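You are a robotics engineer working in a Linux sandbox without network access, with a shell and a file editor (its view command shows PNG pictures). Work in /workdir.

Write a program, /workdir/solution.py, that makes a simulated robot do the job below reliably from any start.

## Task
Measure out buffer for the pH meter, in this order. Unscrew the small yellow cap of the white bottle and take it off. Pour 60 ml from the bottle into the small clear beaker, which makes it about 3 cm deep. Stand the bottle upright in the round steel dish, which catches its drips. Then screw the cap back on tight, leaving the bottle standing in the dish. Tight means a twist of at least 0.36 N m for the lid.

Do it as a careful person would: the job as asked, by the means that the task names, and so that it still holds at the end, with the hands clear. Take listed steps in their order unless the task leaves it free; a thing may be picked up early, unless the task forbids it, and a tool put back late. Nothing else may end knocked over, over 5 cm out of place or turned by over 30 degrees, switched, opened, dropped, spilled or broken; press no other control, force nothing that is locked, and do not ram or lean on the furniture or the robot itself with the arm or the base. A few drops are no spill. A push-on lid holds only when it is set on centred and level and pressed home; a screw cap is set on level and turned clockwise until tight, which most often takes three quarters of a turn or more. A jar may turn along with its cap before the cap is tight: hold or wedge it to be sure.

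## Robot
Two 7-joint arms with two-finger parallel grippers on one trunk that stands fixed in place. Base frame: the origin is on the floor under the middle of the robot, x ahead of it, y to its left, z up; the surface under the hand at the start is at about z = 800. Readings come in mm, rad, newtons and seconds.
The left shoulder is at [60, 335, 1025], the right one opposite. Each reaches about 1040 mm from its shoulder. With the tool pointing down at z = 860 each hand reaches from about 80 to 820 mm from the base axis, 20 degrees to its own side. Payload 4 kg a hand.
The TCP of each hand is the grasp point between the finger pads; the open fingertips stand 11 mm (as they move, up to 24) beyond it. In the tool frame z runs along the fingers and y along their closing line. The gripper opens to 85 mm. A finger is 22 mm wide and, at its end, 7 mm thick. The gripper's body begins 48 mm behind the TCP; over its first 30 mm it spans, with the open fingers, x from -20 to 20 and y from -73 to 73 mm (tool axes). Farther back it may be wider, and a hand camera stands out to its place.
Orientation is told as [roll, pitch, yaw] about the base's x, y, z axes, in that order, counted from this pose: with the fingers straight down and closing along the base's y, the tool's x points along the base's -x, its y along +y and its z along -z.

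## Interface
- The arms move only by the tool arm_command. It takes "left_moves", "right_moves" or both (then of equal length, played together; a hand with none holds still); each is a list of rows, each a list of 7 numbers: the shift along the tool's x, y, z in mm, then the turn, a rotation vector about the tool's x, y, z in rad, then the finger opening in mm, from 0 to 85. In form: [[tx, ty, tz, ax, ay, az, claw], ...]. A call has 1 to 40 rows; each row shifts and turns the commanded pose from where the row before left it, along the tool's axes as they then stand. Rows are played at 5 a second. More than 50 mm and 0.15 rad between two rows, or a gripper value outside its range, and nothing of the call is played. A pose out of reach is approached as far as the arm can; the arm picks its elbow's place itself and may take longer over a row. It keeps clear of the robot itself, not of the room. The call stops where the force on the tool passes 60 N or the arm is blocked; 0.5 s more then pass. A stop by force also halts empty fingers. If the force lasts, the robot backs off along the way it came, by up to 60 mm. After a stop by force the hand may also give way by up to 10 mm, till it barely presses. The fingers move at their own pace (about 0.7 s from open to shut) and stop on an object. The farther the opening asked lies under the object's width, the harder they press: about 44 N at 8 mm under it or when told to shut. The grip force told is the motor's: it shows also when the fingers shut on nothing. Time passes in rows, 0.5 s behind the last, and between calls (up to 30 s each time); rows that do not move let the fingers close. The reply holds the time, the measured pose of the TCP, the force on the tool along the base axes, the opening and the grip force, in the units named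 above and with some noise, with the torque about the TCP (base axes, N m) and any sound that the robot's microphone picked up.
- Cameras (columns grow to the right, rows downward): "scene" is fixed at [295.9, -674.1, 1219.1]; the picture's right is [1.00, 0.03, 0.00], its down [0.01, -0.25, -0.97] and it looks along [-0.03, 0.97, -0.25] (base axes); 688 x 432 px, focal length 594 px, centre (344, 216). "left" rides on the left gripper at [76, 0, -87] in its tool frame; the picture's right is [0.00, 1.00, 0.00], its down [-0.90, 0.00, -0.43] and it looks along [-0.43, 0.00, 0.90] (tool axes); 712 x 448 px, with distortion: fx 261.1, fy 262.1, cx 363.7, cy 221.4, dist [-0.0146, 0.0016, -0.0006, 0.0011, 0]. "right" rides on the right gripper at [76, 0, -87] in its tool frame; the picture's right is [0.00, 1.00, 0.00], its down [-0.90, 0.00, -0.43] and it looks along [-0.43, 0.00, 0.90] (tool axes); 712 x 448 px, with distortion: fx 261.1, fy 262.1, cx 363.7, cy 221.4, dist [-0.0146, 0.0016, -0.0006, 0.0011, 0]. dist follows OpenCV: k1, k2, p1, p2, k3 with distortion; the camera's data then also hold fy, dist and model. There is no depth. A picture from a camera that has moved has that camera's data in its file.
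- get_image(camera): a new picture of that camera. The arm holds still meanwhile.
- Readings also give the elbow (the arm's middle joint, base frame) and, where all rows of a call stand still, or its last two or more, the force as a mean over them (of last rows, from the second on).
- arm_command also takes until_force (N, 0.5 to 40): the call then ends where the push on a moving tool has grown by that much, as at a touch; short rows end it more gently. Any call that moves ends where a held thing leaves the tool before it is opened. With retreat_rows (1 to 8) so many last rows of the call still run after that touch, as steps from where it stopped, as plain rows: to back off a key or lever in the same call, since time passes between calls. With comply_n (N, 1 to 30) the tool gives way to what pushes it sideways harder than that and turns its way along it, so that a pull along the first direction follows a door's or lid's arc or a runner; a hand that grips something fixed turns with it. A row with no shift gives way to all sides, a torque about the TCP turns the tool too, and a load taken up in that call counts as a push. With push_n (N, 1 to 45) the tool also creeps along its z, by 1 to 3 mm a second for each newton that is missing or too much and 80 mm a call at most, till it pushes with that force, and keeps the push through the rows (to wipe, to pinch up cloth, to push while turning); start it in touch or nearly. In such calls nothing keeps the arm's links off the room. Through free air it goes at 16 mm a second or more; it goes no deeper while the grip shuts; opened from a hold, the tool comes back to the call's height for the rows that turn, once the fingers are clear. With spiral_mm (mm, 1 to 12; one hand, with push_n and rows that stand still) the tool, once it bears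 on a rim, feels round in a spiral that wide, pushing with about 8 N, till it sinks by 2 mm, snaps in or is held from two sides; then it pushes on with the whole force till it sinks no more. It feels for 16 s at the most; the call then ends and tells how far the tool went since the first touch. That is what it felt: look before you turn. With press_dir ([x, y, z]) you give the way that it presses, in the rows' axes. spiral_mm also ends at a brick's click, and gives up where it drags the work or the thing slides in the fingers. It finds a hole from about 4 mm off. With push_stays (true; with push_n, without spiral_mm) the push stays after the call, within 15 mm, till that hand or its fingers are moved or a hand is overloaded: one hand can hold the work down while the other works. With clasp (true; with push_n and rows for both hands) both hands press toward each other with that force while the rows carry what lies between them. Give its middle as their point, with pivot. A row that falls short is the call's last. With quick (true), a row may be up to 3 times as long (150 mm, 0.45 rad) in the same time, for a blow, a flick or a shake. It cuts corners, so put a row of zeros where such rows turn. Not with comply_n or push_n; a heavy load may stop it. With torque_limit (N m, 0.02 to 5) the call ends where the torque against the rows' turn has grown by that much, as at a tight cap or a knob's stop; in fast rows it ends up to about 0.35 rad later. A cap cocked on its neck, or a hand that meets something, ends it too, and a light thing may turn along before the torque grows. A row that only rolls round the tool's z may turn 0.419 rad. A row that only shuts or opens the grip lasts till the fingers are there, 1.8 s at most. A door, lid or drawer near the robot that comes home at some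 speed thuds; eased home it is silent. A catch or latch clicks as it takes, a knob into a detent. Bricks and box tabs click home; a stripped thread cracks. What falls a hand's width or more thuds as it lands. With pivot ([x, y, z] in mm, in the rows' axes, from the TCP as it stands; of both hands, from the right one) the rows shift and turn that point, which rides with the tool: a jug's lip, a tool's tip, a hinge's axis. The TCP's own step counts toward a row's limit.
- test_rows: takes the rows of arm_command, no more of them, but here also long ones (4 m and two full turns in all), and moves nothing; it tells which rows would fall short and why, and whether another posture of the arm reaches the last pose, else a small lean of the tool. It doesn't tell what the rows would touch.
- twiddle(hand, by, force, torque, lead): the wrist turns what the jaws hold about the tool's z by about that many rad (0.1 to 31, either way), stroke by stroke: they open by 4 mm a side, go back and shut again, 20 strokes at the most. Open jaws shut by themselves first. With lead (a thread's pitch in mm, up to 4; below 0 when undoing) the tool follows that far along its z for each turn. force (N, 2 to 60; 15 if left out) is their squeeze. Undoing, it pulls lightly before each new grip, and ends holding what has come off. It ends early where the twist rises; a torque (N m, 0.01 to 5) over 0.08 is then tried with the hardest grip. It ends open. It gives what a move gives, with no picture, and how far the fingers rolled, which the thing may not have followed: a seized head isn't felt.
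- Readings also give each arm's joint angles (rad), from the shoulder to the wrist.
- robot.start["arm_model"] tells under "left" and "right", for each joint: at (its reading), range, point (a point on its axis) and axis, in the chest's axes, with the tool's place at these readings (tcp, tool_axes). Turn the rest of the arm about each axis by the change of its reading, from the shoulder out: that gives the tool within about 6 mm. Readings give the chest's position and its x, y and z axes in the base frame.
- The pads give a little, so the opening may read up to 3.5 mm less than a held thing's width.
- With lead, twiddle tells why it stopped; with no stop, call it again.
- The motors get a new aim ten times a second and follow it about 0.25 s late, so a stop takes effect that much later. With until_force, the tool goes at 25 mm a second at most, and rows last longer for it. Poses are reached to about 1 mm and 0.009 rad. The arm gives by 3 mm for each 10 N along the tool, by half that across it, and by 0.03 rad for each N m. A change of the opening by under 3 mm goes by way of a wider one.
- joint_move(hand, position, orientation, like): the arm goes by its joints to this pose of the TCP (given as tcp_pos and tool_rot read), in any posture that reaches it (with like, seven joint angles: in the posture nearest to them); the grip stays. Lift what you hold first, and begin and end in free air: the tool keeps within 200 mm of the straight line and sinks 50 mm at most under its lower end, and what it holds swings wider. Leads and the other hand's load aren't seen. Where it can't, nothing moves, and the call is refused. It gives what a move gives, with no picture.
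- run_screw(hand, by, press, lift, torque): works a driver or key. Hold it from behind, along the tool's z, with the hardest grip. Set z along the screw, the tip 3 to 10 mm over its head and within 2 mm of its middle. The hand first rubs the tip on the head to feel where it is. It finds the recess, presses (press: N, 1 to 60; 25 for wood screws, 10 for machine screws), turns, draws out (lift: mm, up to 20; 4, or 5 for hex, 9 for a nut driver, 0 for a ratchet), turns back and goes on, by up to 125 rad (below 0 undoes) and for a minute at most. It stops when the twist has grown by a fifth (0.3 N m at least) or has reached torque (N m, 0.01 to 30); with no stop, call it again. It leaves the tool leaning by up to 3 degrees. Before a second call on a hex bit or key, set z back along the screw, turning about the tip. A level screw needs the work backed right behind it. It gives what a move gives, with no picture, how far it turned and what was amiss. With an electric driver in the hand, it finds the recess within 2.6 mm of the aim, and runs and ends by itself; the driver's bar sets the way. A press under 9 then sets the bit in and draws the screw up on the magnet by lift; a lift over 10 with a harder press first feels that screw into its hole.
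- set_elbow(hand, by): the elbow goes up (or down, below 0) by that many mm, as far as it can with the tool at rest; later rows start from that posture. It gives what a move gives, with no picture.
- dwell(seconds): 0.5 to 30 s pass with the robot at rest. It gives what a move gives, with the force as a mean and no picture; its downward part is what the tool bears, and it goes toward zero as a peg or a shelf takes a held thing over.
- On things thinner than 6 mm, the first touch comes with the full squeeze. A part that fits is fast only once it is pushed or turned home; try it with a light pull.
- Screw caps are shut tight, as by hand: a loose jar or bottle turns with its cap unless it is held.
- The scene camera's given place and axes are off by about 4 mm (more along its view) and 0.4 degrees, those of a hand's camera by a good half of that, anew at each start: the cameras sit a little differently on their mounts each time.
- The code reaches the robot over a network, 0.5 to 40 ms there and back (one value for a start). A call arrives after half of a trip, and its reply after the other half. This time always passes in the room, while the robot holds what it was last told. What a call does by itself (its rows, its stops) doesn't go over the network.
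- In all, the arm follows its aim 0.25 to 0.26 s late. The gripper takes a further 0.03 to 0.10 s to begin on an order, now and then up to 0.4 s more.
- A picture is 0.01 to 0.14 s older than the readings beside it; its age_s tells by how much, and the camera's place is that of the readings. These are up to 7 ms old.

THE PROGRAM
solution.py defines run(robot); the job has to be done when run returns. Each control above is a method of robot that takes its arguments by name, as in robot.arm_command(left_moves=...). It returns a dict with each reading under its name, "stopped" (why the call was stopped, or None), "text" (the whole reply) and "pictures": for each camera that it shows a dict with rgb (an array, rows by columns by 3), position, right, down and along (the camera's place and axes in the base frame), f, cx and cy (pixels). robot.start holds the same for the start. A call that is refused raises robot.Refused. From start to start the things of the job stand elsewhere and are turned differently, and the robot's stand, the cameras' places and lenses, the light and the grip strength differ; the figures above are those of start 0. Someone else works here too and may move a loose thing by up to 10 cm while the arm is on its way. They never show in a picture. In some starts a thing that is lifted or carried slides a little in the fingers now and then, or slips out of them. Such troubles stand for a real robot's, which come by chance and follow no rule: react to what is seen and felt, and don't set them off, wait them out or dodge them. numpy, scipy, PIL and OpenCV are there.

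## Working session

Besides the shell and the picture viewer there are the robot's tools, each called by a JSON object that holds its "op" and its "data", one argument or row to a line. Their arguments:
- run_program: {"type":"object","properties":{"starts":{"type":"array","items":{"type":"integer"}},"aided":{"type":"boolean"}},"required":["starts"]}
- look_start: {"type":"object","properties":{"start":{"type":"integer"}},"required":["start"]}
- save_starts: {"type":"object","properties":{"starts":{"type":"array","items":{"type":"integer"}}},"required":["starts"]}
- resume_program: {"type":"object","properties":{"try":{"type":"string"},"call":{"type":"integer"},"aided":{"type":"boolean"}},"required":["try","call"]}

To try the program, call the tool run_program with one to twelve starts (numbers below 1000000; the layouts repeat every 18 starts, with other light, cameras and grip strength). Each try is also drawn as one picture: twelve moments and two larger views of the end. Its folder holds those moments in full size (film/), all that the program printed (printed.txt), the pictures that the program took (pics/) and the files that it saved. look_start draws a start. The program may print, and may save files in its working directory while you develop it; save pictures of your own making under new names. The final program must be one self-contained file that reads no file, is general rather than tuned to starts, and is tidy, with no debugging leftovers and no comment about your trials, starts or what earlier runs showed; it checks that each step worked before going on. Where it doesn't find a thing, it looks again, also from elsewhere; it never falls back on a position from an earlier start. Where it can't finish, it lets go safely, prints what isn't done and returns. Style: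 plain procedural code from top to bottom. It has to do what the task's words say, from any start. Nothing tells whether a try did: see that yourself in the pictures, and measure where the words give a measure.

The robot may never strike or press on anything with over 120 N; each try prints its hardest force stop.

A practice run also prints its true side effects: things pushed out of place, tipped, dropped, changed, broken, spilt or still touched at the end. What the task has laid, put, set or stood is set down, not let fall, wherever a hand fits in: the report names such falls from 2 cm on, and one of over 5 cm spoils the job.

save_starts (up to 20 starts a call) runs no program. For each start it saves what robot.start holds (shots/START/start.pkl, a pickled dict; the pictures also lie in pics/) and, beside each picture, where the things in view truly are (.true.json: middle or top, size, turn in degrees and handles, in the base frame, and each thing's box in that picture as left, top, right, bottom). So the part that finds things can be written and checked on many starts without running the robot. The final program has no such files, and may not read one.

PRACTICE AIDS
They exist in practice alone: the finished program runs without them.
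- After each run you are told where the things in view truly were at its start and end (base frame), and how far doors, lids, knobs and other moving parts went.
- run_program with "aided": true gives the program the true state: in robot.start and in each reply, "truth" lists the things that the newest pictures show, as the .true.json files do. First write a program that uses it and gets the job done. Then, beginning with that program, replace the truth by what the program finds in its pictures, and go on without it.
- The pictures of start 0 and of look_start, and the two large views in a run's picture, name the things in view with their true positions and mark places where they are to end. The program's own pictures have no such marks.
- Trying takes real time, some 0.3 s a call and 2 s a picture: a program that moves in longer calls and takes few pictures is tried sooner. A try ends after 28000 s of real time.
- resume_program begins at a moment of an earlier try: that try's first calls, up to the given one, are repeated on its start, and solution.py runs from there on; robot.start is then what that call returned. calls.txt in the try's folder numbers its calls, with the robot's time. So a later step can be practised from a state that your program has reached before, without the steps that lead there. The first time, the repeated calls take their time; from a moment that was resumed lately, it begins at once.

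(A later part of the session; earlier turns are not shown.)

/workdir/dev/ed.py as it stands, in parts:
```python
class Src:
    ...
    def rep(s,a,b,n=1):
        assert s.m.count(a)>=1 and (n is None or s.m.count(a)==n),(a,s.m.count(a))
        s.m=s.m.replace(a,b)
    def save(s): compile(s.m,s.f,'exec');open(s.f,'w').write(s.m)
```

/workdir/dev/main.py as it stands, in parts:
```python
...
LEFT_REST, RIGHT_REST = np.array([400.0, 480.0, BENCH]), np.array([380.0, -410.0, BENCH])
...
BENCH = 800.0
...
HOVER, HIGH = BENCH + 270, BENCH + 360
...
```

```bash
cd /workdir && cat dev/main.py
```

```text
"""Measure 60 ml of buffer into the beaker, stand the bottle in the dish and cap it again.

The right hand holds the bottle from the side. The left hand works the cap from above and, while
the cap lies on the bench, watches the level in the beaker. Units: mm, rad, N, s, ml.
"""
import time

import cv2
import numpy as np
from scipy.ndimage import map_coordinates
from scipy.spatial.transform import Rotation

# The robot.
UP = np.array([0.0, 0.0, 1.0])
TOOL_DOWN = np.diag([-1.0, 1.0, -1.0])
SHOULDER = {"left": np.array([60.0, 335.0, 1025.0]), "right": np.array([60.0, -335.0, 1025.0])}
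UPPER_ARM, FOREARM, WRIST_TO_TCP = 421.0, 314.0, 310.0
CAMERA_ON_TOOL = np.array([76.0, 0.0, -87.0])
COLUMNS = [(np.array([60.0, -330.0]), 50.0), (np.array([40.0, 0.0]), 40.0)]
ELBOW_UP = [0.3, 0.3, 0.0, 1.3, 0.0, 1.5, 2.2]
ELBOW_OUT = [-0.6, 1.3, -1.1, 1.7, -0.2, 0.9, 1.9]
OPEN, SHUT, ROUND_CAP = 85.0, 0.0, 56.0
FINGERTIP, WRIST_MIDDLE = 20.0, 1.8
LEFT_REST, RIGHT_REST = np.array([400.0, 480.0, BENCH]), np.array([380.0, -410.0, BENCH])

# The things, as (radius, height above their foot).
BENCH = 800.0
RING = [(19.4, 169.0), (20.5, 170.5), (19.4, 172.0)]
HEAD = RING + [(20.0, 175.0), (20.0, 190.0), (19.0, 191.0)]
CAP = [(20.0, 0.0), (20.0, 15.0), (19.0, 16.0)]
BOTTLE = [(40.0, 0.0), (40.0, 140.0), (18.0, 169.0), (20.5, 170.5), (17.7, 173.0), (17.7, 188.0)]
BEAKER = [(26.0, 0.0), (26.0, 71.0)]
DISH = [(95.0, 46.0)]
BORE, BEAKER_FLOOR = 23.5, 3.5
CAP_SEAT, DISH_FLOOR = 175.0, 4.0

# How they are handled.
GRIP_HEIGHT, GRIP_PITCH = 110.0, np.radians(12)
CAP_GRIP = 23.0
CARRY_FOOT = BENCH + 95
HOVER, HIGH = BENCH + 270, BENCH + 360
LIP_AHEAD = -6.0
DOSE = 60.0
STOP_LAG = 0.3
TIGHT = 0.36

state = {}


class Trouble(Exception):
    """A step did not work and could not be put right."""


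class Slip(Trouble):
    """The bottle or the cap has left the fingers."""


# ---------------------------------------------------------------------------------------- geometry

def toward(angle):
    return np.array([np.cos(angle), np.sin(angle), 0.0])


def bearing(vector):
    return np.arctan2(vector[1], vector[0])


def turn(vector):
    return Rotation.from_rotvec(vector).as_matrix()


def at_height(point, z):
    return np.array([point[0], point[1], z], float)


def apart(a, b):
    """Level distance between points, or between each of many points and one."""
    return np.linalg.norm(np.asarray(a)[..., :2] - np.asarray(b)[..., :2], axis=-1)


def tool_axes(x, z):
    return np.column_stack([x, np.cross(z, x), z])


def from_side(heading):
    """Fingers closing level, camera on top, dipped a little so that the wrist rides high."""
    c, s = np.cos(GRIP_PITCH), np.sin(GRIP_PITCH)
    return tool_axes(s * toward(heading) + c * UP, c * toward(heading) - s * UP)


def from_above(point):
    """Left hand straight down over a point, turned so that its wrist has room either way."""
    return turn(UP * (bearing(at_height(point, 0) - SHOULDER["left"]) + 1.3)) @ TOOL_DOWN


def rings(profile):
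    """Points on a round upright thing whose foot is at the origin."""
    a = np.linspace(0, 2 * np.pi, 48, endpoint=False)
    return np.vstack([np.column_stack([r * np.cos(a), r * np.sin(a), np.full_like(a, z)]) for r, z in profile])


# ------------------------------------------------------------------------------------------ motion

def call(control, **arguments):
    reply = getattr(state["robot"], control)(**arguments)
    state["now"].update(reply)
    if "left the tool" in (reply.get("stopped") or ""):
        raise Slip(reply["stopped"])
    return reply


def pose(hand):
    now = state["now"]
    axes = Rotation.from_euler("xyz", now[hand + "_tool_rot"]).as_matrix() @ TOOL_DOWN
    return np.array(now[hand + "_tcp_pos"], float), axes


def opening(hand):
    return state["now"][hand + "_opening"]


def rows_through(hand, poses, step, twist):
    place, axes = pose(hand)
    rows = []
    for goal, goal_axes in poses:
        shift, spin = goal - place, Rotation.from_matrix(axes.T @ goal_axes).as_rotvec()
        count = int(max(np.linalg.norm(shift) / step, np.linalg.norm(spin) / twist)) + 1
        for _ in range(count):
            rows.append([*(axes.T @ shift / count).tolist(), *(spin / count).tolist(), state["claw"][hand]])
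            axes = axes @ turn(spin / count)
        place = goal
    return rows


def play(hand, rows, **options):
    """Play rows; returns why they were stopped, or None."""
    for first in range(0, len(rows), 40):
        stopped = call("arm_command", **{hand + "_moves": rows[first:first + 40]}, **options)["stopped"]
        if stopped:
            return stopped
    return None


def miss(hand, goal, goal_axes):
    """How far the hand is from a pose, with a turn counted at 100 mm from the TCP."""
    place, axes = pose(hand)
    return max(np.linalg.norm(goal - place), 100 * Rotation.from_matrix(axes.T @ goal_axes).magnitude())


def follow(hand, poses, step=40.0, twist=0.12, within=4.0):
    """Go through poses and make sure of the last one."""
    stopped = play(hand, rows_through(hand, poses, step, twist))
    for _ in range(3):
        if stopped or miss(hand, *poses[-1]) < within:
            break
        stopped = play(hand, rows_through(hand, poses[-1:], step, twist))
    if stopped or miss(hand, *poses[-1]) > within + 3:
        raise Trouble(f"the {hand} hand did not get to {poses[-1][0].round()}: {stopped or 'it fell short'}")


def move(hand, goal, axes=None, **pace):
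    follow(hand, [(goal, pose(hand)[1] if axes is None else axes)], **pace)


def rise(hand, z, **pace):
    place = pose(hand)[0]
    if place[2] < z - 3:
        move(hand, at_height(place, z), **pace)


def feel(hand, shift, force, step=1.5):
    """Move slowly until something is touched; tells whether it was."""
    place, axes = pose(hand)
    return bool(play(hand, rows_through(hand, [(place + shift, axes)], step, 0.1), until_force=force))


def touch_down(hand, gap):
    """Lower what the hand holds until it touches where it should; gap() tells how high it still is."""
    for _ in range(5):
        high = gap()
        touched = feel(hand, -UP * (high - 8), 3.0, 5.0) if high > 12 else feel(hand, -UP * (high + 6), 3.0, 1.0)
        if touched and gap() < 8:
            return True
    return False


def swing(hand, goal, axes, posture):
    """Go by the joints, in free air, into a given posture."""
    angles = Rotation.from_matrix(axes @ TOOL_DOWN.T).as_euler("xyz")
    call("joint_move", hand=hand, position=goal.tolist(), orientation=angles.tolist(), like=posture)
    if miss(hand, goal, axes) > 8:
        raise Trouble(f"the {hand} arm did not swing to {goal.round()}")


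def grip(hand, width):
    state["claw"][hand] = width
    play(hand, [[0.0] * 6 + [width]] * 2)
    return opening(hand)


def load(hand, seconds):
    """The mean downward pull on the hand."""
    return -call("dwell", seconds=seconds)[hand + "_mean force"][2]


# ------------------------------------------------------------------------------------------ vision

def camera_axes(picture):
    return np.array([picture["right"], picture["down"], picture["along"]])


def remounted(picture, error):
    """The picture with its camera shifted along its own axes (mm) and rolled about its view (mrad)."""
    axes = camera_axes(picture)
    right, down, along = turn([0, 0, error[3] / 1000]).T @ axes
    return dict(picture, position=picture["position"] + error[:3] @ axes, right=right, down=down, along=along)


def look(hand):
    return remounted(call("get_image", camera=hand)["pictures"][hand], state["mount"][hand])


def project(picture, points):
    x, y, z = np.moveaxis((points - picture["position"]) @ camera_axes(picture).T, -1, 0)
    x, y = (np.clip(c / np.maximum(z, 1e-3), -2, 2) for c in (x, y))
    k1, k2, p1, p2, k3 = picture["dist"]
    r2 = x * x + y * y
    bulge = 1 + r2 * (k1 + r2 * (k2 + r2 * k3))
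    u = x * bulge + 2 * p1 * x * y + p2 * (r2 + 2 * x * x)
    v = y * bulge + 2 * p2 * x * y + p1 * (r2 + 2 * y * y)
    return np.stack([picture["f"] * u + picture["cx"] - 0.5, picture["fy"] * v + picture["cy"] - 0.5], -1)


def back_project(picture, pixel, z):
    lens = np.array([[picture["f"], 0, picture["cx"] - 0.5], [0, picture["fy"], picture["cy"] - 0.5], [0, 0, 1]])
    x, y = cv2.undistortPoints(np.array([[pixel]], float), lens, np.array(picture["dist"], float))[0, 0]
    ray = np.array([x, y, 1.0]) @ camera_axes(picture)
    return picture["position"] + ray * (z - picture["position"][2]) / min(ray[2], -1e-6)


def sample(field, pixels):
    return map_coordinates(field, [pixels[..., 1], pixels[..., 0]], order=1, cval=np.nan)


def channels(picture):
    return cv2.split(cv2.GaussianBlur(picture["rgb"].astype(np.float32), (0, 0), 0.7))


def bench_blue(picture):
    r, _, b = channels(picture)
    return (b > 1.15 * r + 8) & (b > 70)


# Each field is higher on its thing than around it, and a step of 1 makes a clear edge.

def yellow_field(picture):
    r, g, b = channels(picture)
    return (np.minimum(r, g) - b) / 60


def steel_field(picture):
    r, _, b = channels(picture)
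    return np.minimum(r - b, 0) / 60


def glass_field(picture):
    _, g, b = channels(picture)
    return np.where(bench_blue(picture), -np.log(g + b + 1) / 0.12, np.nan)


def outline(picture, points, count=96):
    """Even samples of a convex body's outline: as mixes of its points, and their outward normals."""
    pixels = project(picture, points)
    a = cv2.convexHull(pixels.astype(np.float32), returnPoints=False)[:, 0]
    b = np.roll(a, -1)
    length = np.linalg.norm(pixels[b] - pixels[a], axis=1) + 1e-9
    ends = np.cumsum(length)
    at = (np.arange(count) + 0.5) * ends[-1] / count
    side = np.searchsorted(ends, at)
    share = (ends[side] - at) / length[side]
    mix = np.zeros((count, len(points)))
    mix[np.arange(count), a[side]] += share
    mix[np.arange(count), b[side]] += 1 - share
    along = (pixels[b[side]] - pixels[a[side]]) / length[side, None]
    return mix, np.column_stack([along[:, 1], -along[:, 0]])


def nearest_edges(field, pixels, normals, reach):
    """Along each normal: the offset of the field's steepest drop, whether it is an edge, whether it is seen."""
    offsets = np.arange(-reach - 2, reach + 2.25, 0.5)
    line = sample(field, pixels[:, None] + offsets[:, None] * normals[:, None])
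    drop = np.nan_to_num(line[:, :-6] - line[:, 6:])
    k = drop[:, 1:-1].argmax(1) + 1
    before, peak, after = (drop[np.arange(len(k)), k + i] for i in (-1, 0, 1))
    gap = offsets[k + 3] + 0.25 * (before - after) / np.minimum(before - 2 * peak + after, -1e-6)
    return gap, (peak > 0.4) & (peak >= np.maximum(before, after)), np.isfinite(line).all(1)


def fit_outline(views, bodies, guess, spread, reaches=(8, 4, 2, 2)):
    """Fit convex bodies, a function of some parameters, to the edges in (picture, field) views.

    Returns the parameters and the share of the outline in view that lies on an edge.
    """
    guess, pull = np.array(guess, float), np.diag(1 / np.array(spread, float))
    fit = guess.copy()
    for reach in reaches:
        slopes, gaps, in_view = [], [], 0
        nudged = [bodies(fit + 0.01 * e) for e in np.eye(len(fit))]
        for picture, field in views:
            for part, points in enumerate(bodies(fit)):
                mix, normals = outline(picture, points)
                pixels = project(picture, mix @ points)
                gap, edge, seen = nearest_edges(field, pixels, normals, reach)
                slope = [((project(picture, mix @ n[part]) - pixels) * normals).sum(1) / 0.01 for n in nudged]
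                slopes.append(np.transpose(slope)[edge & seen])
                gaps.append(gap[edge & seen])
                in_view += seen.sum()
        slope, gap, step = np.vstack(slopes), np.concatenate(gaps), np.zeros(len(fit))
        for scale in np.geomspace(reach, 0.7, 8):
            weight = 1 / (1 + ((gap - slope @ step) / scale) ** 2)
            step = np.linalg.lstsq(np.vstack([slope * weight[:, None], pull]),
                                   np.r_[gap * weight, pull @ (guess - fit)], rcond=None)[0]
        fit += step
    return fit, (np.abs(gap - slope @ step) < 1.2).sum() / max(in_view, 64)


def calibrate(hand, pictures):
    """Find how the camera sits on its mount from where it sees the open fingertips.

    The last picture is of the present pose. The fingers are dark and stay put in all of the
    pictures, so the brightest of each pixel gives them a clean background.
    """
    picture = pictures[-1]
    place, axes = pose(hand)
    field = -np.max([channels(p)[2] for p in pictures], axis=0) / 100
    tips = [place + np.array([[x, side * y, z] for x in (-9.8, 9.8) for y in (42.6, 50.6) for z in (-1.7, 8.3)]) @ axes.T
            for side in (-1, 1)]

    def as_seen(error):
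        true = remounted(picture, error)
        return [picture["position"] + (tip - true["position"]) @ camera_axes(true).T @ camera_axes(picture) for tip in tips]

    error, support = fit_outline([(picture, field)], as_seen, np.zeros(4), [1, 1, 2, 2], (12, 6, 3, 2, 2))
    if support > 0.4:
        state["mount"][hand] = error
    return support > 0.4


def bench_grid(step, near=None, within=None):
    x, y = np.meshgrid(np.arange(250.0, 690.0, step), np.arange(-650.0, 750.0, step))
    grid = np.column_stack([x.ravel(), y.ravel(), np.full(x.size, BENCH)])
    return grid if near is None else grid[apart(grid, near) < within]


def find_vessel(pictures, profile, field_of, near=None):
    """Try the outline of the beaker or the dish all over the bench, or near a place; returns its foot or None."""
    radius, foot, top = profile[0][0], profile[0][1], profile[-1][1]
    margin = 3 + radius / 15
    angles = np.radians(np.r_[np.linspace(90, 270, 11), np.linspace(-70, 70, 8), [90] * 3, [-90] * 3])
    heights = BENCH + np.r_[[top] * 11, [foot] * 8, np.tile(np.linspace(foot, top, 5)[1:4], 2)]
    views = [(p, field_of(p)) for p in pictures]
    grid = bench_grid(margin, near, 140)
    score = np.zeros(len(grid))
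    for picture, field in views:
        a = bearing((picture["position"] - grid).T)[:, None] + angles
        inner, outer = (sample(field, project(picture, np.stack(
            [grid[:, :1] + r * np.cos(a), grid[:, 1:2] + r * np.sin(a), heights + 0 * a], -1)))
            for r in (radius - margin, radius + margin))
        score += np.nan_to_num(np.clip(inner - outer, -1, 1)).mean(1)
    best, best_merit, body = None, 0.0, rings(profile)
    for _ in range(4):
        peak = score.argmax()
        fit, support = fit_outline(views, lambda p: [body + at_height(p, BENCH)], grid[peak, :2], [10, 10], (5, 3, 2))
        if support > 0.45 and score[peak] > 0.45 and support * score[peak] > best_merit:
            best, best_merit = at_height(fit, BENCH), support * score[peak]
        score[apart(grid, grid[peak]) < radius] = 0
    if best is None and near is not None:
        fit, support = fit_outline(views, lambda p: [body + at_height(p, BENCH)], near[:2], [10, 10], (3, 2))
< truncated lines 380-604 >
...turn pose("right")[0] - hold_axes() @ state["held_at"]


def check_hold():
    """See where the right TCP is on the bottle now, as the bottle may have slid in the fingers."""
    if opening("right") < 60:
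        raise Slip("the bottle has left the fingers")
    for _ in range(2):
        foot = refit_yellow(look("right"), bottle_top(), held_foot(), hold_axes())
        if foot is not None:
            state["held_at"] = (pose("right")[0] - foot) @ hold_axes() * [1, 0, 1]
            return
    raise Trouble("the bottle is not where it should be in the hand")


def close_on_bottle():
    if not 74 < grip("right", SHUT) < 82:
        grip("right", OPEN)
        return False
    state.update(holding=True, held_at=GRIP_HEIGHT * UP)
    check_hold()
    state["bottle"] = held_foot()
    return True


def grip_bottle():
    """Close in on the standing bottle from the side, looking again at every stage, and grip it."""
    for _ in range(6):
        left_aside()
        heading = holding_heading(state["bottle"])
        axes = from_side(heading)
        high = at_height(state["bottle"] - 150 * toward(heading), HOVER + 20)
        if pose("right")[1][2, 2] < -0.5:
            swing("right", high, axes, ELBOW_OUT)
        else:
            rise("right", high[2])
            move("right", high, axes)
        for back, above in ((150, 80), (110, 20), (70, 0), (35, 0), (0, 0)):
            goal = state["bottle"] + (GRIP_HEIGHT + above) * UP - back * axes[:, 2]
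            move("right", goal, axes, step=30.0 if back > 50 else 8.0, within=4.0 if back > 70 else 1.0)
            picture = look("right")
            foot = find_yellow(picture, bottle_top(), state["bottle"][2], state["bottle"]) if above else None
            if foot is None:
                foot = refit_yellow(picture, bottle_top(), state["bottle"])
            if foot is None:
                break
            moved, state["bottle"] = apart(foot, state["bottle"]), at_height(foot, state["bottle"][2])
            if moved > (30 if above else 8 if back > 50 else 3):
                break
        else:
            if close_on_bottle():
                return
        if back < 110:
            move("right", pose("right")[0] - (110 - back) * axes[:, 2], step=15.0)
        if foot is None:
            find_bottle()
    raise Trouble("the bottle could not be gripped")


def find_bottle():
    rise("right", HOVER - 40)
    foot = search(bottle_top(), state["bottle"])
    if foot is None:
        raise Trouble("the bottle was not found standing anywhere")
    state["bottle"] = foot


def carry_bottle(foot, heading):
    rise("right", CARRY_FOOT + state["held_at"][2], step=15.0)
    check_hold()
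    place = at_height(foot, CARRY_FOOT) + turn(UP * heading) @ state["held_at"]
    move("right", place, from_side(heading), step=25.0, twist=0.08)


def stand_bottle(floor):
    """Lower the carried bottle onto a floor, let it settle upright and take hold again; tells whether it got there."""
    def gap():
        check_hold()
        return held_foot()[2] - floor

    above = pose("right")[0]
    if not touch_down("right", gap):
        move("right", above, step=15.0)
        return False
    grip("right", OPEN)
    state.update(holding=False, bottle=held_foot())
    foot = refit_yellow(look("right"), bottle_top(), state["bottle"])
    if foot is not None:
        move("right", foot + GRIP_HEIGHT * UP, step=5.0, within=1.5)
    if foot is None or not close_on_bottle():
        raise Trouble("the bottle does not stand upright between the fingers")
    return True


def stand_on_bench():
    """Stand the held bottle on the nearest bare spot that the left hand reaches."""
    spots = free_spots(55, [(state["beaker"], 130), (state["dish"], 190)])
    for _ in range(3):
        if not len(spots):
            break
        spot = spots[apart(spots, held_foot()).argmin()]
        carry_bottle(spot, holding_heading(spot))
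        if stand_bottle(BENCH):
            return
        spots = spots[apart(spots, spot) > 90]
    raise Trouble("there is no free place for the bottle within the left hand's reach")


def release_bottle():
    grip("right", OPEN)
    state["holding"] = False
    place, axes = pose("right")
    move("right", place - 100 * axes[:, 2], step=12.0)
    rise("right", HOVER)


# The cap.

def holds_cap():
    return state["claw"]["left"] == SHUT and 35 < opening("left") < 42


def held_cap():
    """Where the foot of the cap in the left hand is."""
    foot = refit_yellow(look("left"), CAP, pose("left")[0] - (CAP_GRIP - 4) * UP) if holds_cap() else None
    if foot is None:
        raise Slip("the cap has left the fingers")
    return foot


def lay_cap_down():
    """Set the cap on a bare spot that the right arm will leave open."""
    spots = free_spots(35, [(state["beaker"], 240), (state["dish"], 165)])
    spots = spots[~under_right_arm(spots, held_foot())]
    if not len(spots):
        raise Trouble("there is no free place for the cap")
    place, axes = pose("left")
    spot = spots[(apart(spots, place) + 1000 * under_right_arm(spots, state["dish"])).argmin()]
    state["cap"] = at_height(place + spot, 2 * BENCH) / 2
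    axes = turn(UP * np.clip(state["now"]["left_joint angles"][6] - WRIST_MIDDLE, -1, 1)) @ axes
    follow("left", [(at_height(place, max(place[2], BENCH + 120)), pose("left")[1]),
                    (at_height(spot, max(place[2], BENCH + 120)), axes), (at_height(spot, BENCH + 55), axes)])
    state["cap"] = spot
    if not touch_down("left", lambda: min(held_cap()[2], pose("left")[0][2] - FINGERTIP) - BENCH):
        raise Trouble("the cap could not be set down")
    grip("left", ROUND_CAP)
    state["cap_loose"] = False
    rise("left", HOVER)
    unwind_wrist()


def unwind_wrist():
    excess = state["now"]["left_joint angles"][6] - WRIST_MIDDLE
    count = int(abs(excess) / 0.4) + 1
    play("left", [[0.0] * 5 + [-excess / count, state["claw"]["left"]]] * count)
    print("unwound", excess, state["now"]["left_joint angles"])


def pick_up_cap():
    """Close in on the lying cap from above until two looks agree, and grip it; tells whether that worked."""
    left_over(state["cap"])
    grip("left", ROUND_CAP)
    for z in (HOVER, BENCH + 120, BENCH + 65, BENCH + 65, BENCH + 65):
        if under_right_arm(state["cap"], held_foot()):
            break
        move("left", at_height(state["cap"], z), within=1.5)
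        foot = find_yellow(look("left"), CAP, state["cap"][2], state["cap"])
        if foot is None:
            break
        moved, state["cap"] = apart(foot, state["cap"]), foot
        if z < BENCH + 100 and moved < 2.5:
            if not feel("left", foot + CAP_GRIP * UP - pose("left")[0], 8.0, step=5.0):
                grip("left", SHUT)
                state["cap_loose"] = True
            break
    if not holds_cap():
        grip("left", ROUND_CAP)
        rise("left", HOVER)
    return holds_cap()


def fetch_cap():
    """Take the bottle out of the way, find the cap and lay it where it is easy to get at."""
    grip("left", ROUND_CAP)
    rise("left", HIGH)
    unwind_wrist()
    carry_bottle(RIGHT_REST, holding_heading(RIGHT_REST))
    for _ in range(3):
        foot = search(CAP, state["cap"])
        if foot is None:
            break
        state["cap"] = foot + UP * DISH_FLOOR * (apart(foot, state["dish"]) < 70)
        if pick_up_cap():
            lay_cap_down()
            return
    raise Trouble("the cap could not be fetched")


# The job.

def unscrew_cap():
    if not state["capped"]:
        return
    if apart(held_foot(), SHOULDER["left"]) > 605:
        stand_on_bench()
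    left_over(state["bottle"])
    foot = find_yellow(look("left"), HEAD, state["bottle"][2], state["bottle"], 15)
    middle = state["bottle"] if foot is None else (state["bottle"] + foot) / 2
    grip("left", ROUND_CAP)
    move("left", middle + (CAP_SEAT + CAP_GRIP) * UP, step=15.0, within=1.0)
    print("before", pose("left")[0])
    for _ in range(3):
        reply = call("twiddle", hand="left", by=-12, force=40, lead=-3)
        print([l for l in reply["text"].splitlines() if not l.startswith(("right", "chest"))])
        if "come off" in reply["text"]:
            break
    else:
        raise Trouble("the cap does not come off")
    look("right")
    state["claw"]["left"] = SHUT
    state.update(capped=False, cap_loose=True, cap=at_height(middle, BENCH))
    rise("left", state["bottle"][2] + BOTTLE[-1][1] + FINGERTIP + 25, step=8.0)
    held_cap()
    lay_cap_down()


def tilt_bottle(tilt):
    tilts = np.linspace(state["tilt"], tilt, int(abs(tilt - state["tilt"]) / 0.08) + 2)[1:]
    state["tilt"] = max(state["tilt"], tilt)
    follow("right", [pouring_pose(state["beaker"], state["heading"], t) for t in tilts], step=20.0, twist=0.09)
    state["tilt"] = tilt


def nod_bottle(tilt):
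    """Change the tilt by a little, at once."""
    state["tilt"] = tilt
    stopped = play("right", rows_through("right", [pouring_pose(state["beaker"], state["heading"], tilt)], 30.0, 0.14))
    if stopped:
        raise Trouble(f"the bottle was stopped while pouring: {stopped}")


def get_ready_to_pour():
    """Bring the left camera beside the beaker and the lip over it, short of pouring; returns the view of it."""
    for attempt in range(4):
        rise("left", HIGH)
        planned = state["beaker"]
        heading = state["heading"] = pouring_heading(planned)
        carry_bottle(pouring_pose(planned, heading, 0.0)[0] - turn(UP * heading) @ state["held_at"], heading)
        print("full", load("right", 10))
        if attempt:
            locate("beaker", BEAKER, glass_field)
            if apart(state["beaker"], planned) > 20:
                continue
        follow("left", [vantage(planned, heading + 0.25, 220, HIGH + 70), vantage(planned, heading + 0.25, 150, BENCH + 195)])
        for tilt in np.radians([0, 25, 50, 68, 75]):
            if tilt:
                check_hold()
                tilt_bottle(tilt)
            picture = look("left")
            foot = find_vessel([picture], BEAKER, glass_field, state["beaker"])
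            if foot is None or apart(foot, planned) > 20:
                break
            moved, state["beaker"] = apart(foot, state["beaker"]), foot
        else:
            if moved < 4:
                return picture
        tilt_bottle(0.0)
        if foot is not None:
            state["beaker"] = foot
    raise Trouble("the beaker could not be kept in view under the bottle")


def let_run(empty, tilt):
    """Tilt on for a steady, tapering stream and tip back as the dose is reached; returns the last tilt."""
    times, levels = [], []
    while tilt < np.radians(100):
        check_hold()
        nod_bottle(tilt)
        picture = look("left")
        taken = time.process_time() - picture["age_s"]
        level = liquid_volume(picture, empty, state["beaker"])
        print("pour", round(state["now"]["t"], 2), round(np.degrees(tilt), 1), round(level, 1))
        if level < 5 and not levels:
            tilt += np.radians(1.0)
            continue
        times, levels = times[-2:] + [state["now"]["t"] - picture["age_s"]], levels[-2:] + [level]
        flow = (level - levels[0]) / max(times[-1] - times[0], 0.1)
        wait = (DOSE - level) / max(flow, 4.0) - (time.process_time() - taken) - STOP_LAG
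        print("     ", round(flow, 1), round(wait, 2))
        if wait < 0.8:
            time.sleep(max(wait, 0.0))
            break
        if len(levels) > 1 and flow < 3.5 + (DOSE - level) / 7:
            tilt += np.radians(0.4)
    nod_bottle(tilt - 0.13)
    return tilt


def pour():
    if state["poured"]:
        return
    empty = get_ready_to_pour()
    tilt = np.radians(78)
    for _ in range(4):
        tilt = let_run(empty, tilt) + np.radians(0.2)
        call("dwell", seconds=1.0)
        state["poured"] = liquid_volume(look("left"), empty, state["beaker"])
        print("poured", state["poured"])
        if state["poured"] > DOSE - 3:
            break
    tilt_bottle(0.0)
    print("weighed", (4.648 - load("right", 20)) / 0.00981, "seen", liquid_volume(look("left"), empty, state["beaker"]))


def stand_in_dish():
    rise("left", HIGH)
    for _ in range(4):
        heading = holding_heading(state["dish"])
        left_over(state["dish"] + [0, 60, 0], HIGH)
        carry_bottle(state["dish"] - 170 * toward(heading), heading)
        locate("dish", DISH, steel_field)
        carry_bottle(state["dish"], holding_heading(state["dish"]))
        foot = find_vessel([look("left")], DISH, steel_field, state["dish"])
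        if foot is not None and apart(foot, state["dish"]) > 15:
            state["dish"] = foot
        elif stand_bottle(BENCH + DISH_FLOOR):
            return
    raise Trouble("the bottle could not be stood in the dish")


def screw_cap_on():
    seat = state["bottle"] + (CAP_SEAT + CAP_GRIP) * UP
    clear = seat[2] + 35
    place, axes = pose("left")
    state["cap"] = at_height(place + seat, 2 * BENCH) / 2
    follow("left", [(at_height(place, clear), axes), (at_height(seat, clear), from_above(seat))], within=1.5)
    print("cap in hand", held_cap() - pose("left")[0])
    move("left", seat + 18 * UP, step=15.0, within=0.7)
    look("left"), look("right")
    feel("left", -24 * UP, 4.0, step=1.0)
    print("cap touches at", pose("left")[0] - seat, state["now"]["left_ft_force"])
    look("right")
    for _ in range(3):
        reply = call("twiddle", hand="left", by=12, force=30, torque=0.55, lead=3)
        print([l for l in reply["text"].splitlines() if not l.startswith(("right", "chest"))])
        print("cap now at", pose("left")[0] - seat)
        break
    grip("left", ROUND_CAP)
    state.update(capped=True, cap_loose=False)
    rise("left", HOVER)
    look("right")


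def close_bottle():
    for _ in range(3):
        stand_in_dish()
        if pick_up_cap():
            screw_cap_on()
            return
        fetch_cap()
    raise Trouble("the cap could not be picked up")


def recover():
    """Get back whatever has slipped from the fingers."""
    if state["holding"] and opening("right") < 60:
        state.update(holding=False, tilt=0.0, bottle=at_height(pose("right")[0], BENCH))
        grip("right", OPEN)
        rise("right", HOVER)
        find_bottle()
        grip_bottle()
    if state["cap_loose"]:
        fetch_cap()


def run(robot):
    state.clear()
    state.update(robot=robot, now=dict(robot.start), claw={"left": OPEN, "right": OPEN},
                 mount={"left": np.zeros(4), "right": np.zeros(4)},
                 holding=False, tilt=0.0, capped=True, cap_loose=False, poured=0.0)
    survey()
    grip_bottle()
    for step in (unscrew_cap, pour, close_bottle):
        for attempt in range(4):
            try:
                if attempt:
                    recover()
                step()
                break
            except Slip as slip:
                print("SLIP", slip)
    release_bottle()
```

```bash
cd /workdir && cat dev/hooks.py; cat dev/build.py; cat dev/ed.py; cat dev/D.py; cat dev/t10.py; ls; ls dev
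```

```text
# ---- practice-only logging
import pickle, traceback
np.set_printoptions(precision=2, suppress=True, linewidth=200)
_run, _call = run, call
TRUE = {}
_n = [0]
def call(control, **arguments):
    keep = {k: v for k, v in state.items() if k not in ("robot", "now", "survey")}
    keep["claw"] = dict(keep["claw"])
    _n[0] += 1
    try:
        r = _call(control, **arguments)
    except Slip:
        print(f"   [{_n[0]}] slip at", state["now"]["t"], "L", state["now"]["left_tcp_pos"], "R", state["now"]["right_tcp_pos"], state["now"]["text"][-300:])
        raise
    for t in r.get("truth") or []:
        o = TRUE.get(t["name"])
        if o and (t["name"] in ("beaker", "catch dish") or (t["name"] == "buffer bottle" and not state["holding"])) and np.abs(np.subtract(o["centre"], t["centre"])).max() > 4:
            print(f"   [{_n[0]}] MOVED", t["name"], o["centre"], t["centre"], "L", state["now"]["left_tcp_pos"], "R", state["now"]["right_tcp_pos"])
        TRUE[t["name"]] = t
    if control == "get_image":
        c = arguments["camera"]
        pic = dict(r["pictures"][c]); rgb = pic.pop("rgb")
        pic["png"] = cv2.imencode(".png", rgb)[1]
        pickle.dump(dict(pic=pic, cam=c, S={k: v for k, v in state["now"].items() if k not in ("pictures", "arm_model")}, true=dict(TRUE), state=keep, where=[f.name for f in traceback.extract_stack()[-6:-1]]), open(f"s{_n[0]:03d}_{c}.pkl", "wb"))
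    if r.get("stopped") or "heard" in r.get("text", ""):
        print(f"   [{_n[0]}] t={r['t']} {control} stopped={str(r.get('stopped'))[:75]}", [l for l in r["text"].splitlines() if "heard" in l])
    return r
def _true(name):
    t = TRUE.get(name)
    return None if t is None else np.array([*t["centre"][:2], t["foot_top_z"][0]])
def _wrap(name, what=None):
    f = globals()[name]
    def g(*a, **k):
        n0 = _n[0]
        if what is None:
            pickle.dump({k: v for k, v in state.items() if k not in ("robot", "now")}, open(f"state{n0:03d}.pkl", "wb")) if name in SAVE else None
            print(f"[{n0}] t={state['now']['t']} {name}")
        r = f(*a, **k)
        if what is not None:
            w = what(a, r)
            if w is not None: print(f"   [{_n[0]}] {name}", w)
        else:
            pass
        return r
    globals()[name] = g
def _err(r, name):
    t = _true(name)
    return f"{name} {r} err {None if r is None or t is None else r - t}"
SAVE = ("pour", "pick_up_cap", "lay_cap_down", "stand_in_dish", "screw_cap_on", "unscrew_cap")
for _s in ("survey", "grip_bottle", "stand_on_bench", "unscrew_cap", "lay_cap_down", "pour", "stand_in_dish", "pick_up_cap", "screw_cap_on", "release_bottle", "recover", "fetch_cap"):
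    _wrap(_s)
def _big(r, name, lim):
    t = _true(name)
    if r is None or t is None or np.abs(r - t).max() > lim:
        return _err(r, name)
_wrap("find_vessel", lambda a, r: _big(r, "beaker" if a[1] is BEAKER else "catch dish", 3))
_wrap("find_yellow", lambda a, r: _big(r, "lid" if a[1] is CAP else "buffer bottle", 3 if "survey" in state else 7) if r is not None or "survey" in state else None)
_wrap("held_cap", lambda a, r: f"{(r - pose('left')[0]) @ pose('left')[1]} tilt {TRUE.get('lid', {}).get('tilt')}")
_last = [np.zeros(3)] * 2
def _hold(a, r):
    _last[:] = [_last[1], state["held_at"]]
    if np.abs(_last[0] - _last[1]).max() > 1.2:
        print(f"   [{_n[0]}] t={state['now']['t']} held_at {state['held_at']} open {opening('right')} tilt {TRUE.get('buffer bottle', {}).get('tilt')}")
_wrap("check_hold", _hold)
_wrap("calibrate", lambda a, r: f"{a[0]} {r} {state['mount'][a[0]]}")
_wrap("pouring_heading", lambda a, r: np.degrees(r))
_wrap("load", lambda a, r: r)
def run(robot):
    for t in robot.start.get("truth") or []:
        TRUE[t["name"]] = t
    if "RESUME" not in globals():
        return _run(robot)
    state.update(pickle.load(open(RESUME, "rb")))
    state.update(robot=robot, now=dict(robot.start))
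    _n[0] = int(RESUME[-7:-4])
    resumed()
import sys
m=open('/workdir/dev/main.py').read()
m+=''.join(open(a).read() for a in sys.argv[1:])
compile(m,'solution.py','exec')
open('/workdir/solution.py','w').write(m)
class Src:
    def __init__(s,f='/workdir/dev/main.py'): s.f=f;s.m=open(f).read()
    def sub(s,name,new):
        a=s.m.index(f'\ndef {name}(')+1;b=s.m.find('\n\n\n',a)
        if b<0:b=len(s.m.rstrip('\n'))
        s.m=s.m[:a]+new.strip('\n')+s.m[b:] if new.strip() else s.m[:a]+s.m[b+3:]
    def rep(s,a,b,n=1):
        assert s.m.count(a)>=1 and (n is None or s.m.count(a)==n),(a,s.m.count(a))
        s.m=s.m.replace(a,b)
    def save(s): compile(s.m,s.f,'exec');open(s.f,'w').write(s.m)
import sys,pickle,glob,numpy as np,cv2
sys.path.insert(0,'/workdir');sys.path.insert(0,'/workdir/dev')
np.set_printoptions(precision=2,suppress=True,linewidth=200)
import main as M
from mont import mont
def snap(f):
    d=pickle.load(open(f,'rb'))
    p=d['pic']
    if 'png' in p: p['rgb']=cv2.imdecode(p['png'],1)
    for k in ('position','right','down','along'): p[k]=np.array(p[k],float)
    d['raw']=p
    if 'state' in d: d['p']=M.remounted(p,d['state']['mount'][d['cam']]) if d['cam']!='scene' else p
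    return d
def use(d):
    M.state.clear();M.state.update(d['state']);M.state['now']=d['S']
def true(d,name):
    t=d['true'].get(name)
    return None if t is None else np.array([*t['centre'][:2],t['foot_top_z'][0]],float)
def zoom(pic,curves,pad=14,size=420,box=None):
    uv=np.vstack([c for c in curves]) if box is None else np.array(box,float)
    c=(uv.min(0)+uv.max(0))/2;h=max(np.ptp(uv,axis=0))/2+pad;k=size/(2*h)
    A=np.array([[k,0,size/2-k*c[0]],[0,k,size/2-k*c[1]]])
    im=cv2.warpAffine(pic['rgb'],A,(size,size),flags=cv2.INTER_CUBIC)
    for cu,col in zip(curves,[(255,0,0),(0,255,0),(255,0,255),(0,255,255)]*5):
        for u in cu: cv2.circle(im,tuple(int(v) for v in np.round(u*k+A[:,2])),1,col,-1)
    return im
def out(pic,pts):
    mix,_=M.outline(pic,pts);return M.project(pic,mix@pts)
from D import *
from main import *
import json
print(np.degrees(holding_heading(RIGHT_REST)), strain(at_height(RIGHT_REST,1005),from_side(holding_heading(RIGHT_REST))))
for R in ('009_start0','009_start1','009_start2'):
    st=pickle.load(open(sorted(glob.glob(f'../runs/{R}/state*.pkl'))[0],'rb'));state.update(st)
    spots=free_spots(35,[(state["beaker"], 240), (state["dish"], 165)]);n=len(spots)
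    spots=spots[~under_right_arm(spots,state['bottle'])]
    good=spots[~under_right_arm(spots,state['dish'])]
    print(R,n,len(spots),len(good),good[apart(good,state['bottle']).argmin()] if len(good) else None,np.degrees(holding_heading(state['dish'])))
crop.py
dev
kin.py
mont.py
pics
reach.py
runs
shots
solution.py
start0
summ.py
D.py
build.py
e1.py
e2.py
ed.py
hooks.py
lib.py
main.py
pour1.txt
r1.py
t1.py
t10.py
t2.py
t3.py
t4.py
t5.py
t6.py
t7.py
t8.py
t9.py
t_det.py
t_fing.py
t_geo.py
tl.py
vis0.py
```

```bash
cd /workdir && sed -n 376,608p dev/main.py
```

```text
        score[apart(grid, grid[peak]) < radius] = 0
    if best is None and near is not None:
        fit, support = fit_outline(views, lambda p: [body + at_height(p, BENCH)], near[:2], [10, 10], (3, 2))
        if support > 0.35 and apart(fit, near) < 4:
            return near
    return best


def yellow_blobs(picture):
    """Middle and greatest width, in pixels, of each strongly yellow patch."""
    r, g, b = channels(picture)
    mask = (np.minimum(r, g) - b > 30) & (b < 0.6 * r) & (g > 0.65 * r) & (g < 1.15 * r)
    for contour in cv2.findContours(mask.astype(np.uint8), cv2.RETR_EXTERNAL, cv2.CHAIN_APPROX_NONE)[0]:
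        middle, radius = cv2.minEnclosingCircle(contour)
        if radius > 7:
            yield middle, 2 * radius


def find_yellow(picture, profile, foot, near=None, within=140):
    """Find a level yellow part of the bottle whose foot is at about a given height; returns that foot or None."""
    body = rings(profile)
    middle = (profile[0][1] + profile[-1][1]) / 2
    views = [(picture, yellow_field(picture))]
    best, best_support = None, 0.4
    for pixel, width in yellow_blobs(picture):
        guess = at_height(back_project(picture, pixel, foot + middle), foot)
        if not 220 < guess[0] < 720 or (near is not None and apart(guess, near) > within):
            continue
        expected = 2 * cv2.minEnclosingCircle(project(picture, body + guess).astype(np.float32))[1]
        if not 0.75 < width / expected < 1.3:
            continue
        fit, support = fit_outline(views, lambda p: [body + p], guess, [20, 20, 0.1], (max(5, width / 6), 5, 3, 2))
        if support > best_support:
            best, best_support = fit, support
    return best


def refit_yellow(picture, profile, guess, axes=np.eye(3)):
    """Place a yellow part close to the camera in all three axes; returns its foot or None."""
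    body = rings(profile) @ axes.T
    fit, support = fit_outline([(picture, yellow_field(picture))], lambda p: [body + p], guess, [10, 10, 10],
                               (40, 20, 10, 5, 3, 2))
    return fit if support > 0.35 else None


def change_field(picture, before):
    """How much each pixel has changed, beyond what exposure and a shifting shadow explain."""
    now, then = np.dstack(channels(picture)), np.dstack(channels(before)) + 1
    then *= np.median(now[::8, ::8] / then[::8, ::8], axis=(0, 1))
    size = np.linalg.norm(then, axis=2)
    shade = np.clip((now * then).sum(2) / size ** 2, 0.85, 1.25)
    return np.linalg.norm(now - shade[..., None] * then, axis=2) / (0.15 * np.maximum(size, 150))


def liquid_volume(picture, empty, beaker):
    """The ml in the beaker, from how far up its far wall the picture has changed since it was empty."""
    field = change_field(picture, empty)
    floor = beaker + UP * BEAKER_FLOOR
    depths = np.arange(0.0, 60.0, 0.5)
    far = np.array([toward(bearing(beaker - picture["position"]) + a) for a in np.radians(np.arange(-55, 56, 5))])
    wet = np.median(sample(field, project(picture, floor + BORE * far + depths[:, None, None] * UP)), axis=1)
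    depth = depths[np.cumsum(np.clip(np.nan_to_num(wet), 0, 0.9) - 0.45).argmax()]
    if depth > 2:
        fit, support = fit_outline([(picture, field)], lambda p: [rings([(BORE, 0), (BORE, p[2])]) + floor + [*p[:2], 0]],
                                   [0, 0, depth], [1, 1, 3], (3, 2))
        if support > 0.4:
            depth = fit[2]
    return np.pi * BORE ** 2 * depth / 1000


# ---------------------------------------------------------------------------------------- planning

def strain(place, axes):
    """How awkward a side grip is for the right arm with its elbow out; above 1 it is near a limit."""
    wrist = place - WRIST_TO_TCP * axes[:, 2]
    reach = np.linalg.norm(wrist - SHOULDER["right"])
    cosine = (FOREARM ** 2 + reach ** 2 - UPPER_ARM ** 2) / (2 * FOREARM * reach)
    bend = bearing(axes[:, 2]) - bearing(wrist - SHOULDER["right"]) - np.arccos(np.clip(cosine, -1, 1))
    return max(abs(reach - 495) / 215, abs(bend - 1.1) / 0.85, (wrist[0] - 450) / 230)


def easiest_heading(cost):
    return min(np.radians(np.arange(50, 151, 2.5)), key=cost)


def holding_heading(foot):
    grip_point = at_height(foot, BENCH + GRIP_HEIGHT)
    return easiest_heading(lambda h: max(strain(grip_point - back * toward(h), from_side(h)) for back in (0, 100)))


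def pouring_pose(beaker, heading, tilt):
    """The right hand's pose as the bottle tips: its lip closes in and ends as low over the beaker as is safe."""
    ahead, held_at = toward(heading - np.pi / 2), state["held_at"]
    away = 80 * max(0.0, 1 - tilt / 1.2)
    radius, height = np.transpose(BOTTLE)
    along = np.arange(0.0, height[-1] + 1)
    side = np.where(np.abs(along - held_at[2]) < 14, 58.0, np.interp(along, height, radius))
    side, along = np.r_[side, 73.0] - radius[-1], np.r_[along, held_at[2] - 10] - height[-1]
    out = side * np.cos(tilt) + along * np.sin(tilt) + LIP_AHEAD
    drop = side * np.sin(tilt) - along * np.cos(tilt)
    floor = np.where(out > -BEAKER[-1][0] - 4, BEAKER[-1][1] + 5, 16.0)
    floor[-1] = 16.0
    lip = at_height(beaker + (LIP_AHEAD - away) * ahead, BENCH + (floor + drop).max() + away / 4)
    lean = turn(toward(heading) * tilt)
    tcp_from_lip = turn(UP * heading) @ held_at - radius[-1] * ahead - height[-1] * UP
    return lip + lean @ tcp_from_lip, lean @ from_side(heading)


def pouring_heading(beaker):
    def cost(heading):
        body = beaker + np.arange(40, 201, 20)[:, None] * toward(heading + np.pi / 2)
        room = min(apart(body, middle).min() - radius for middle, radius in COLUMNS + [(state["dish"], DISH[0][0])])
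        poses = [pouring_pose(beaker, heading, tilt) for tilt in (0.0, 1.5)]
        return max(1 + (65 - room) / 40, *(strain(*p) for p in poses))
    return easiest_heading(cost)


def vantage(point, direction, back, z):
    """A pose of the left hand with its camera that far from a point, leaning out as far as reach needs."""
    across = toward(direction + np.pi / 2)
    eye = at_height(point + back * toward(direction), z)
    for lean in np.radians(np.arange(15, 60, 5)):
        axes = tool_axes(across, -np.sin(lean) * toward(direction) - np.cos(lean) * UP)
        place = eye - axes @ CAMERA_ON_TOOL
        if np.linalg.norm(place - WRIST_TO_TCP * axes[:, 2] - SHOULDER["left"]) < 660:
            break
    return place, axes


def free_spots(radius, others):
    """Places within the left hand's reach where the bench shows bare and the given (place, room) pairs allow."""
    grid = bench_grid(10.0)
    reach = apart(grid, SHOULDER["left"])
    grid = grid[(reach > 260) & (reach < 590) & (grid[:, 0] > 310) & (grid[:, 0] < 520)]
    for place, room in others:
        grid = grid[apart(grid, place) > room]
    disc = rings([(radius, 0), (radius / 2, 0)])[::2]
    bare = [np.nan_to_num(sample(bench_blue(p).astype(np.float32), project(p, grid[:, None] + disc))).mean(1) > 0.95
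            for p in state["survey"]]
    return grid[np.any(bare, axis=0)]


def under_right_arm(points, foot):
    """Which points the left hand can't get down to while the right one holds a bottle standing there."""
    along = toward(holding_heading(foot))
    nearest = foot - np.clip((foot - points) @ along, 0, 600)[..., None] * along
    return apart(points, nearest) < 165


# ------------------------------------------------------------------------------------------- steps

def survey():
    """Calibrate both hand cameras and find the bottle, the beaker and the dish."""
    raw = {hand: [state["robot"].start["pictures"][hand]] for hand in SHOULDER}
    stations = [(430, 300, 1150, 0.0), (360, 170, 1130, 0.25), (480, 200, 1170, 0.1), (360, 380, 1120, 0.15)]
    pictures, calibrated = [], set()
    for count, (x, y, z, lean) in enumerate(stations):
        for hand, side in (("right", -1), ("left", 1)):
            place, axes = np.array([x, side * y, z], float), turn([0, lean, 0]) @ turn(UP * side * 0.5) @ TOOL_DOWN
            if count == 0:
                swing(hand, place, axes, ELBOW_UP)
            else:
                move(hand, place, axes)
            raw[hand].append(call("get_image", camera=hand)["pictures"][hand])
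            if count and calibrate(hand, raw[hand]):
                calibrated.add(hand)
        if len(calibrated) < 2:
            continue
        pictures = [remounted(p, state["mount"][hand]) for hand in raw for p in raw[hand][-2:]]
        heads = [find_yellow(p, HEAD, BENCH) for p in pictures]
        heads = [(apart(foot, p["position"]), foot) for foot, p in zip(heads, pictures) if foot is not None]
        state["bottle"] = min(heads, key=lambda h: h[0])[1] if heads else None
        state["beaker"] = find_vessel(pictures, BEAKER, glass_field)
        state["dish"] = find_vessel(pictures, DISH, steel_field)
        if all(state[thing] is not None for thing in ("bottle", "beaker", "dish")):
            state["survey"] = pictures
            return
    raise Trouble("the bottle, the beaker and the dish were not all found")


def left_over(point, z=HOVER):
    """Bring the left hand over a point, or as near as it reaches pointing down."""
    away = at_height(point, 0) - at_height(SHOULDER["left"], 0)
    reach = np.sqrt(710 ** 2 - (z + WRIST_TO_TCP - SHOULDER["left"][2]) ** 2)
    place = at_height(SHOULDER["left"] + away * min(1, reach / np.linalg.norm(away)), z)
    rise("left", HOVER)
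    move("left", place, from_above(place))


def left_aside():
    left_over(LEFT_REST, HIGH)


def locate(thing, profile, field_of):
    """Look afresh at the beaker or the dish from above, from one place after another until it shows."""
    for shift in ([0, 60, 0], [-40, 130, 0], [70, 0, 0]):
        left_over(state[thing] + shift, HIGH)
        picture = look("left")
        foot = find_vessel([picture], profile, field_of, state[thing])
        if foot is not None:
            state[thing] = foot
            return
    raise Trouble(f"the {thing} was not found again")


def search(profile, near):
    """Look from above for the bottle's top or the cap, first near a place and then all over the bench."""
    for station in (near, near + [-40, 120, 0], [400, 350], [420, 80], [330, -150], [380, 600]):
        left_over(station, HIGH)
        foot = find_yellow(look("left"), profile, BENCH)
        if foot is not None:
            return foot
    return None


# The bottle.

def bottle_top():
    return HEAD if state["capped"] else RING


def hold_axes():
    """The held bottle's axes: along the hand's heading, across it, and up through the neck."""
    return pose("right")[1] @ from_side(0.0).T


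def held_foot():
    return pose("right")[0] - hold_axes() @ state["held_at"]


def check_hold():
    """See where the right TCP is on the bottle now, as the bottle may have slid in the fingers."""
    if opening("right") < 60:
```

```bash
cd /workdir/dev && python3 - <<'E'
from ed import Src
s=Src()
s.rep('LEFT_REST, RIGHT_REST = np.array([400.0, 480.0, BENCH]), np.array([380.0, -410.0, BENCH])\n','')
s.rep('HOVER, HIGH = BENCH + 270, BENCH + 360\n','HOVER, HIGH = BENCH + 270, BENCH + 360\nLEFT_REST, RIGHT_REST = np.array([400.0, 480.0, BENCH]), np.array([380.0, -410.0, BENCH])\n')
s.save()
E
python3 t10.py; ls ../runs; nproc
```

```text
70.0 0.33826898949879003
009_start0 765 764 764 [320. 330. 800.] 115.0
009_start1 456 279 257 [ 320. -110.  800.] 107.5
009_start2 1075 1070 1070 [510. 130. 800.] 117.5
002_start5
003_start5
004_start5
005_start5
006_start5
007_start5
008_start5
009_start0
009_start1
009_start2
2
```

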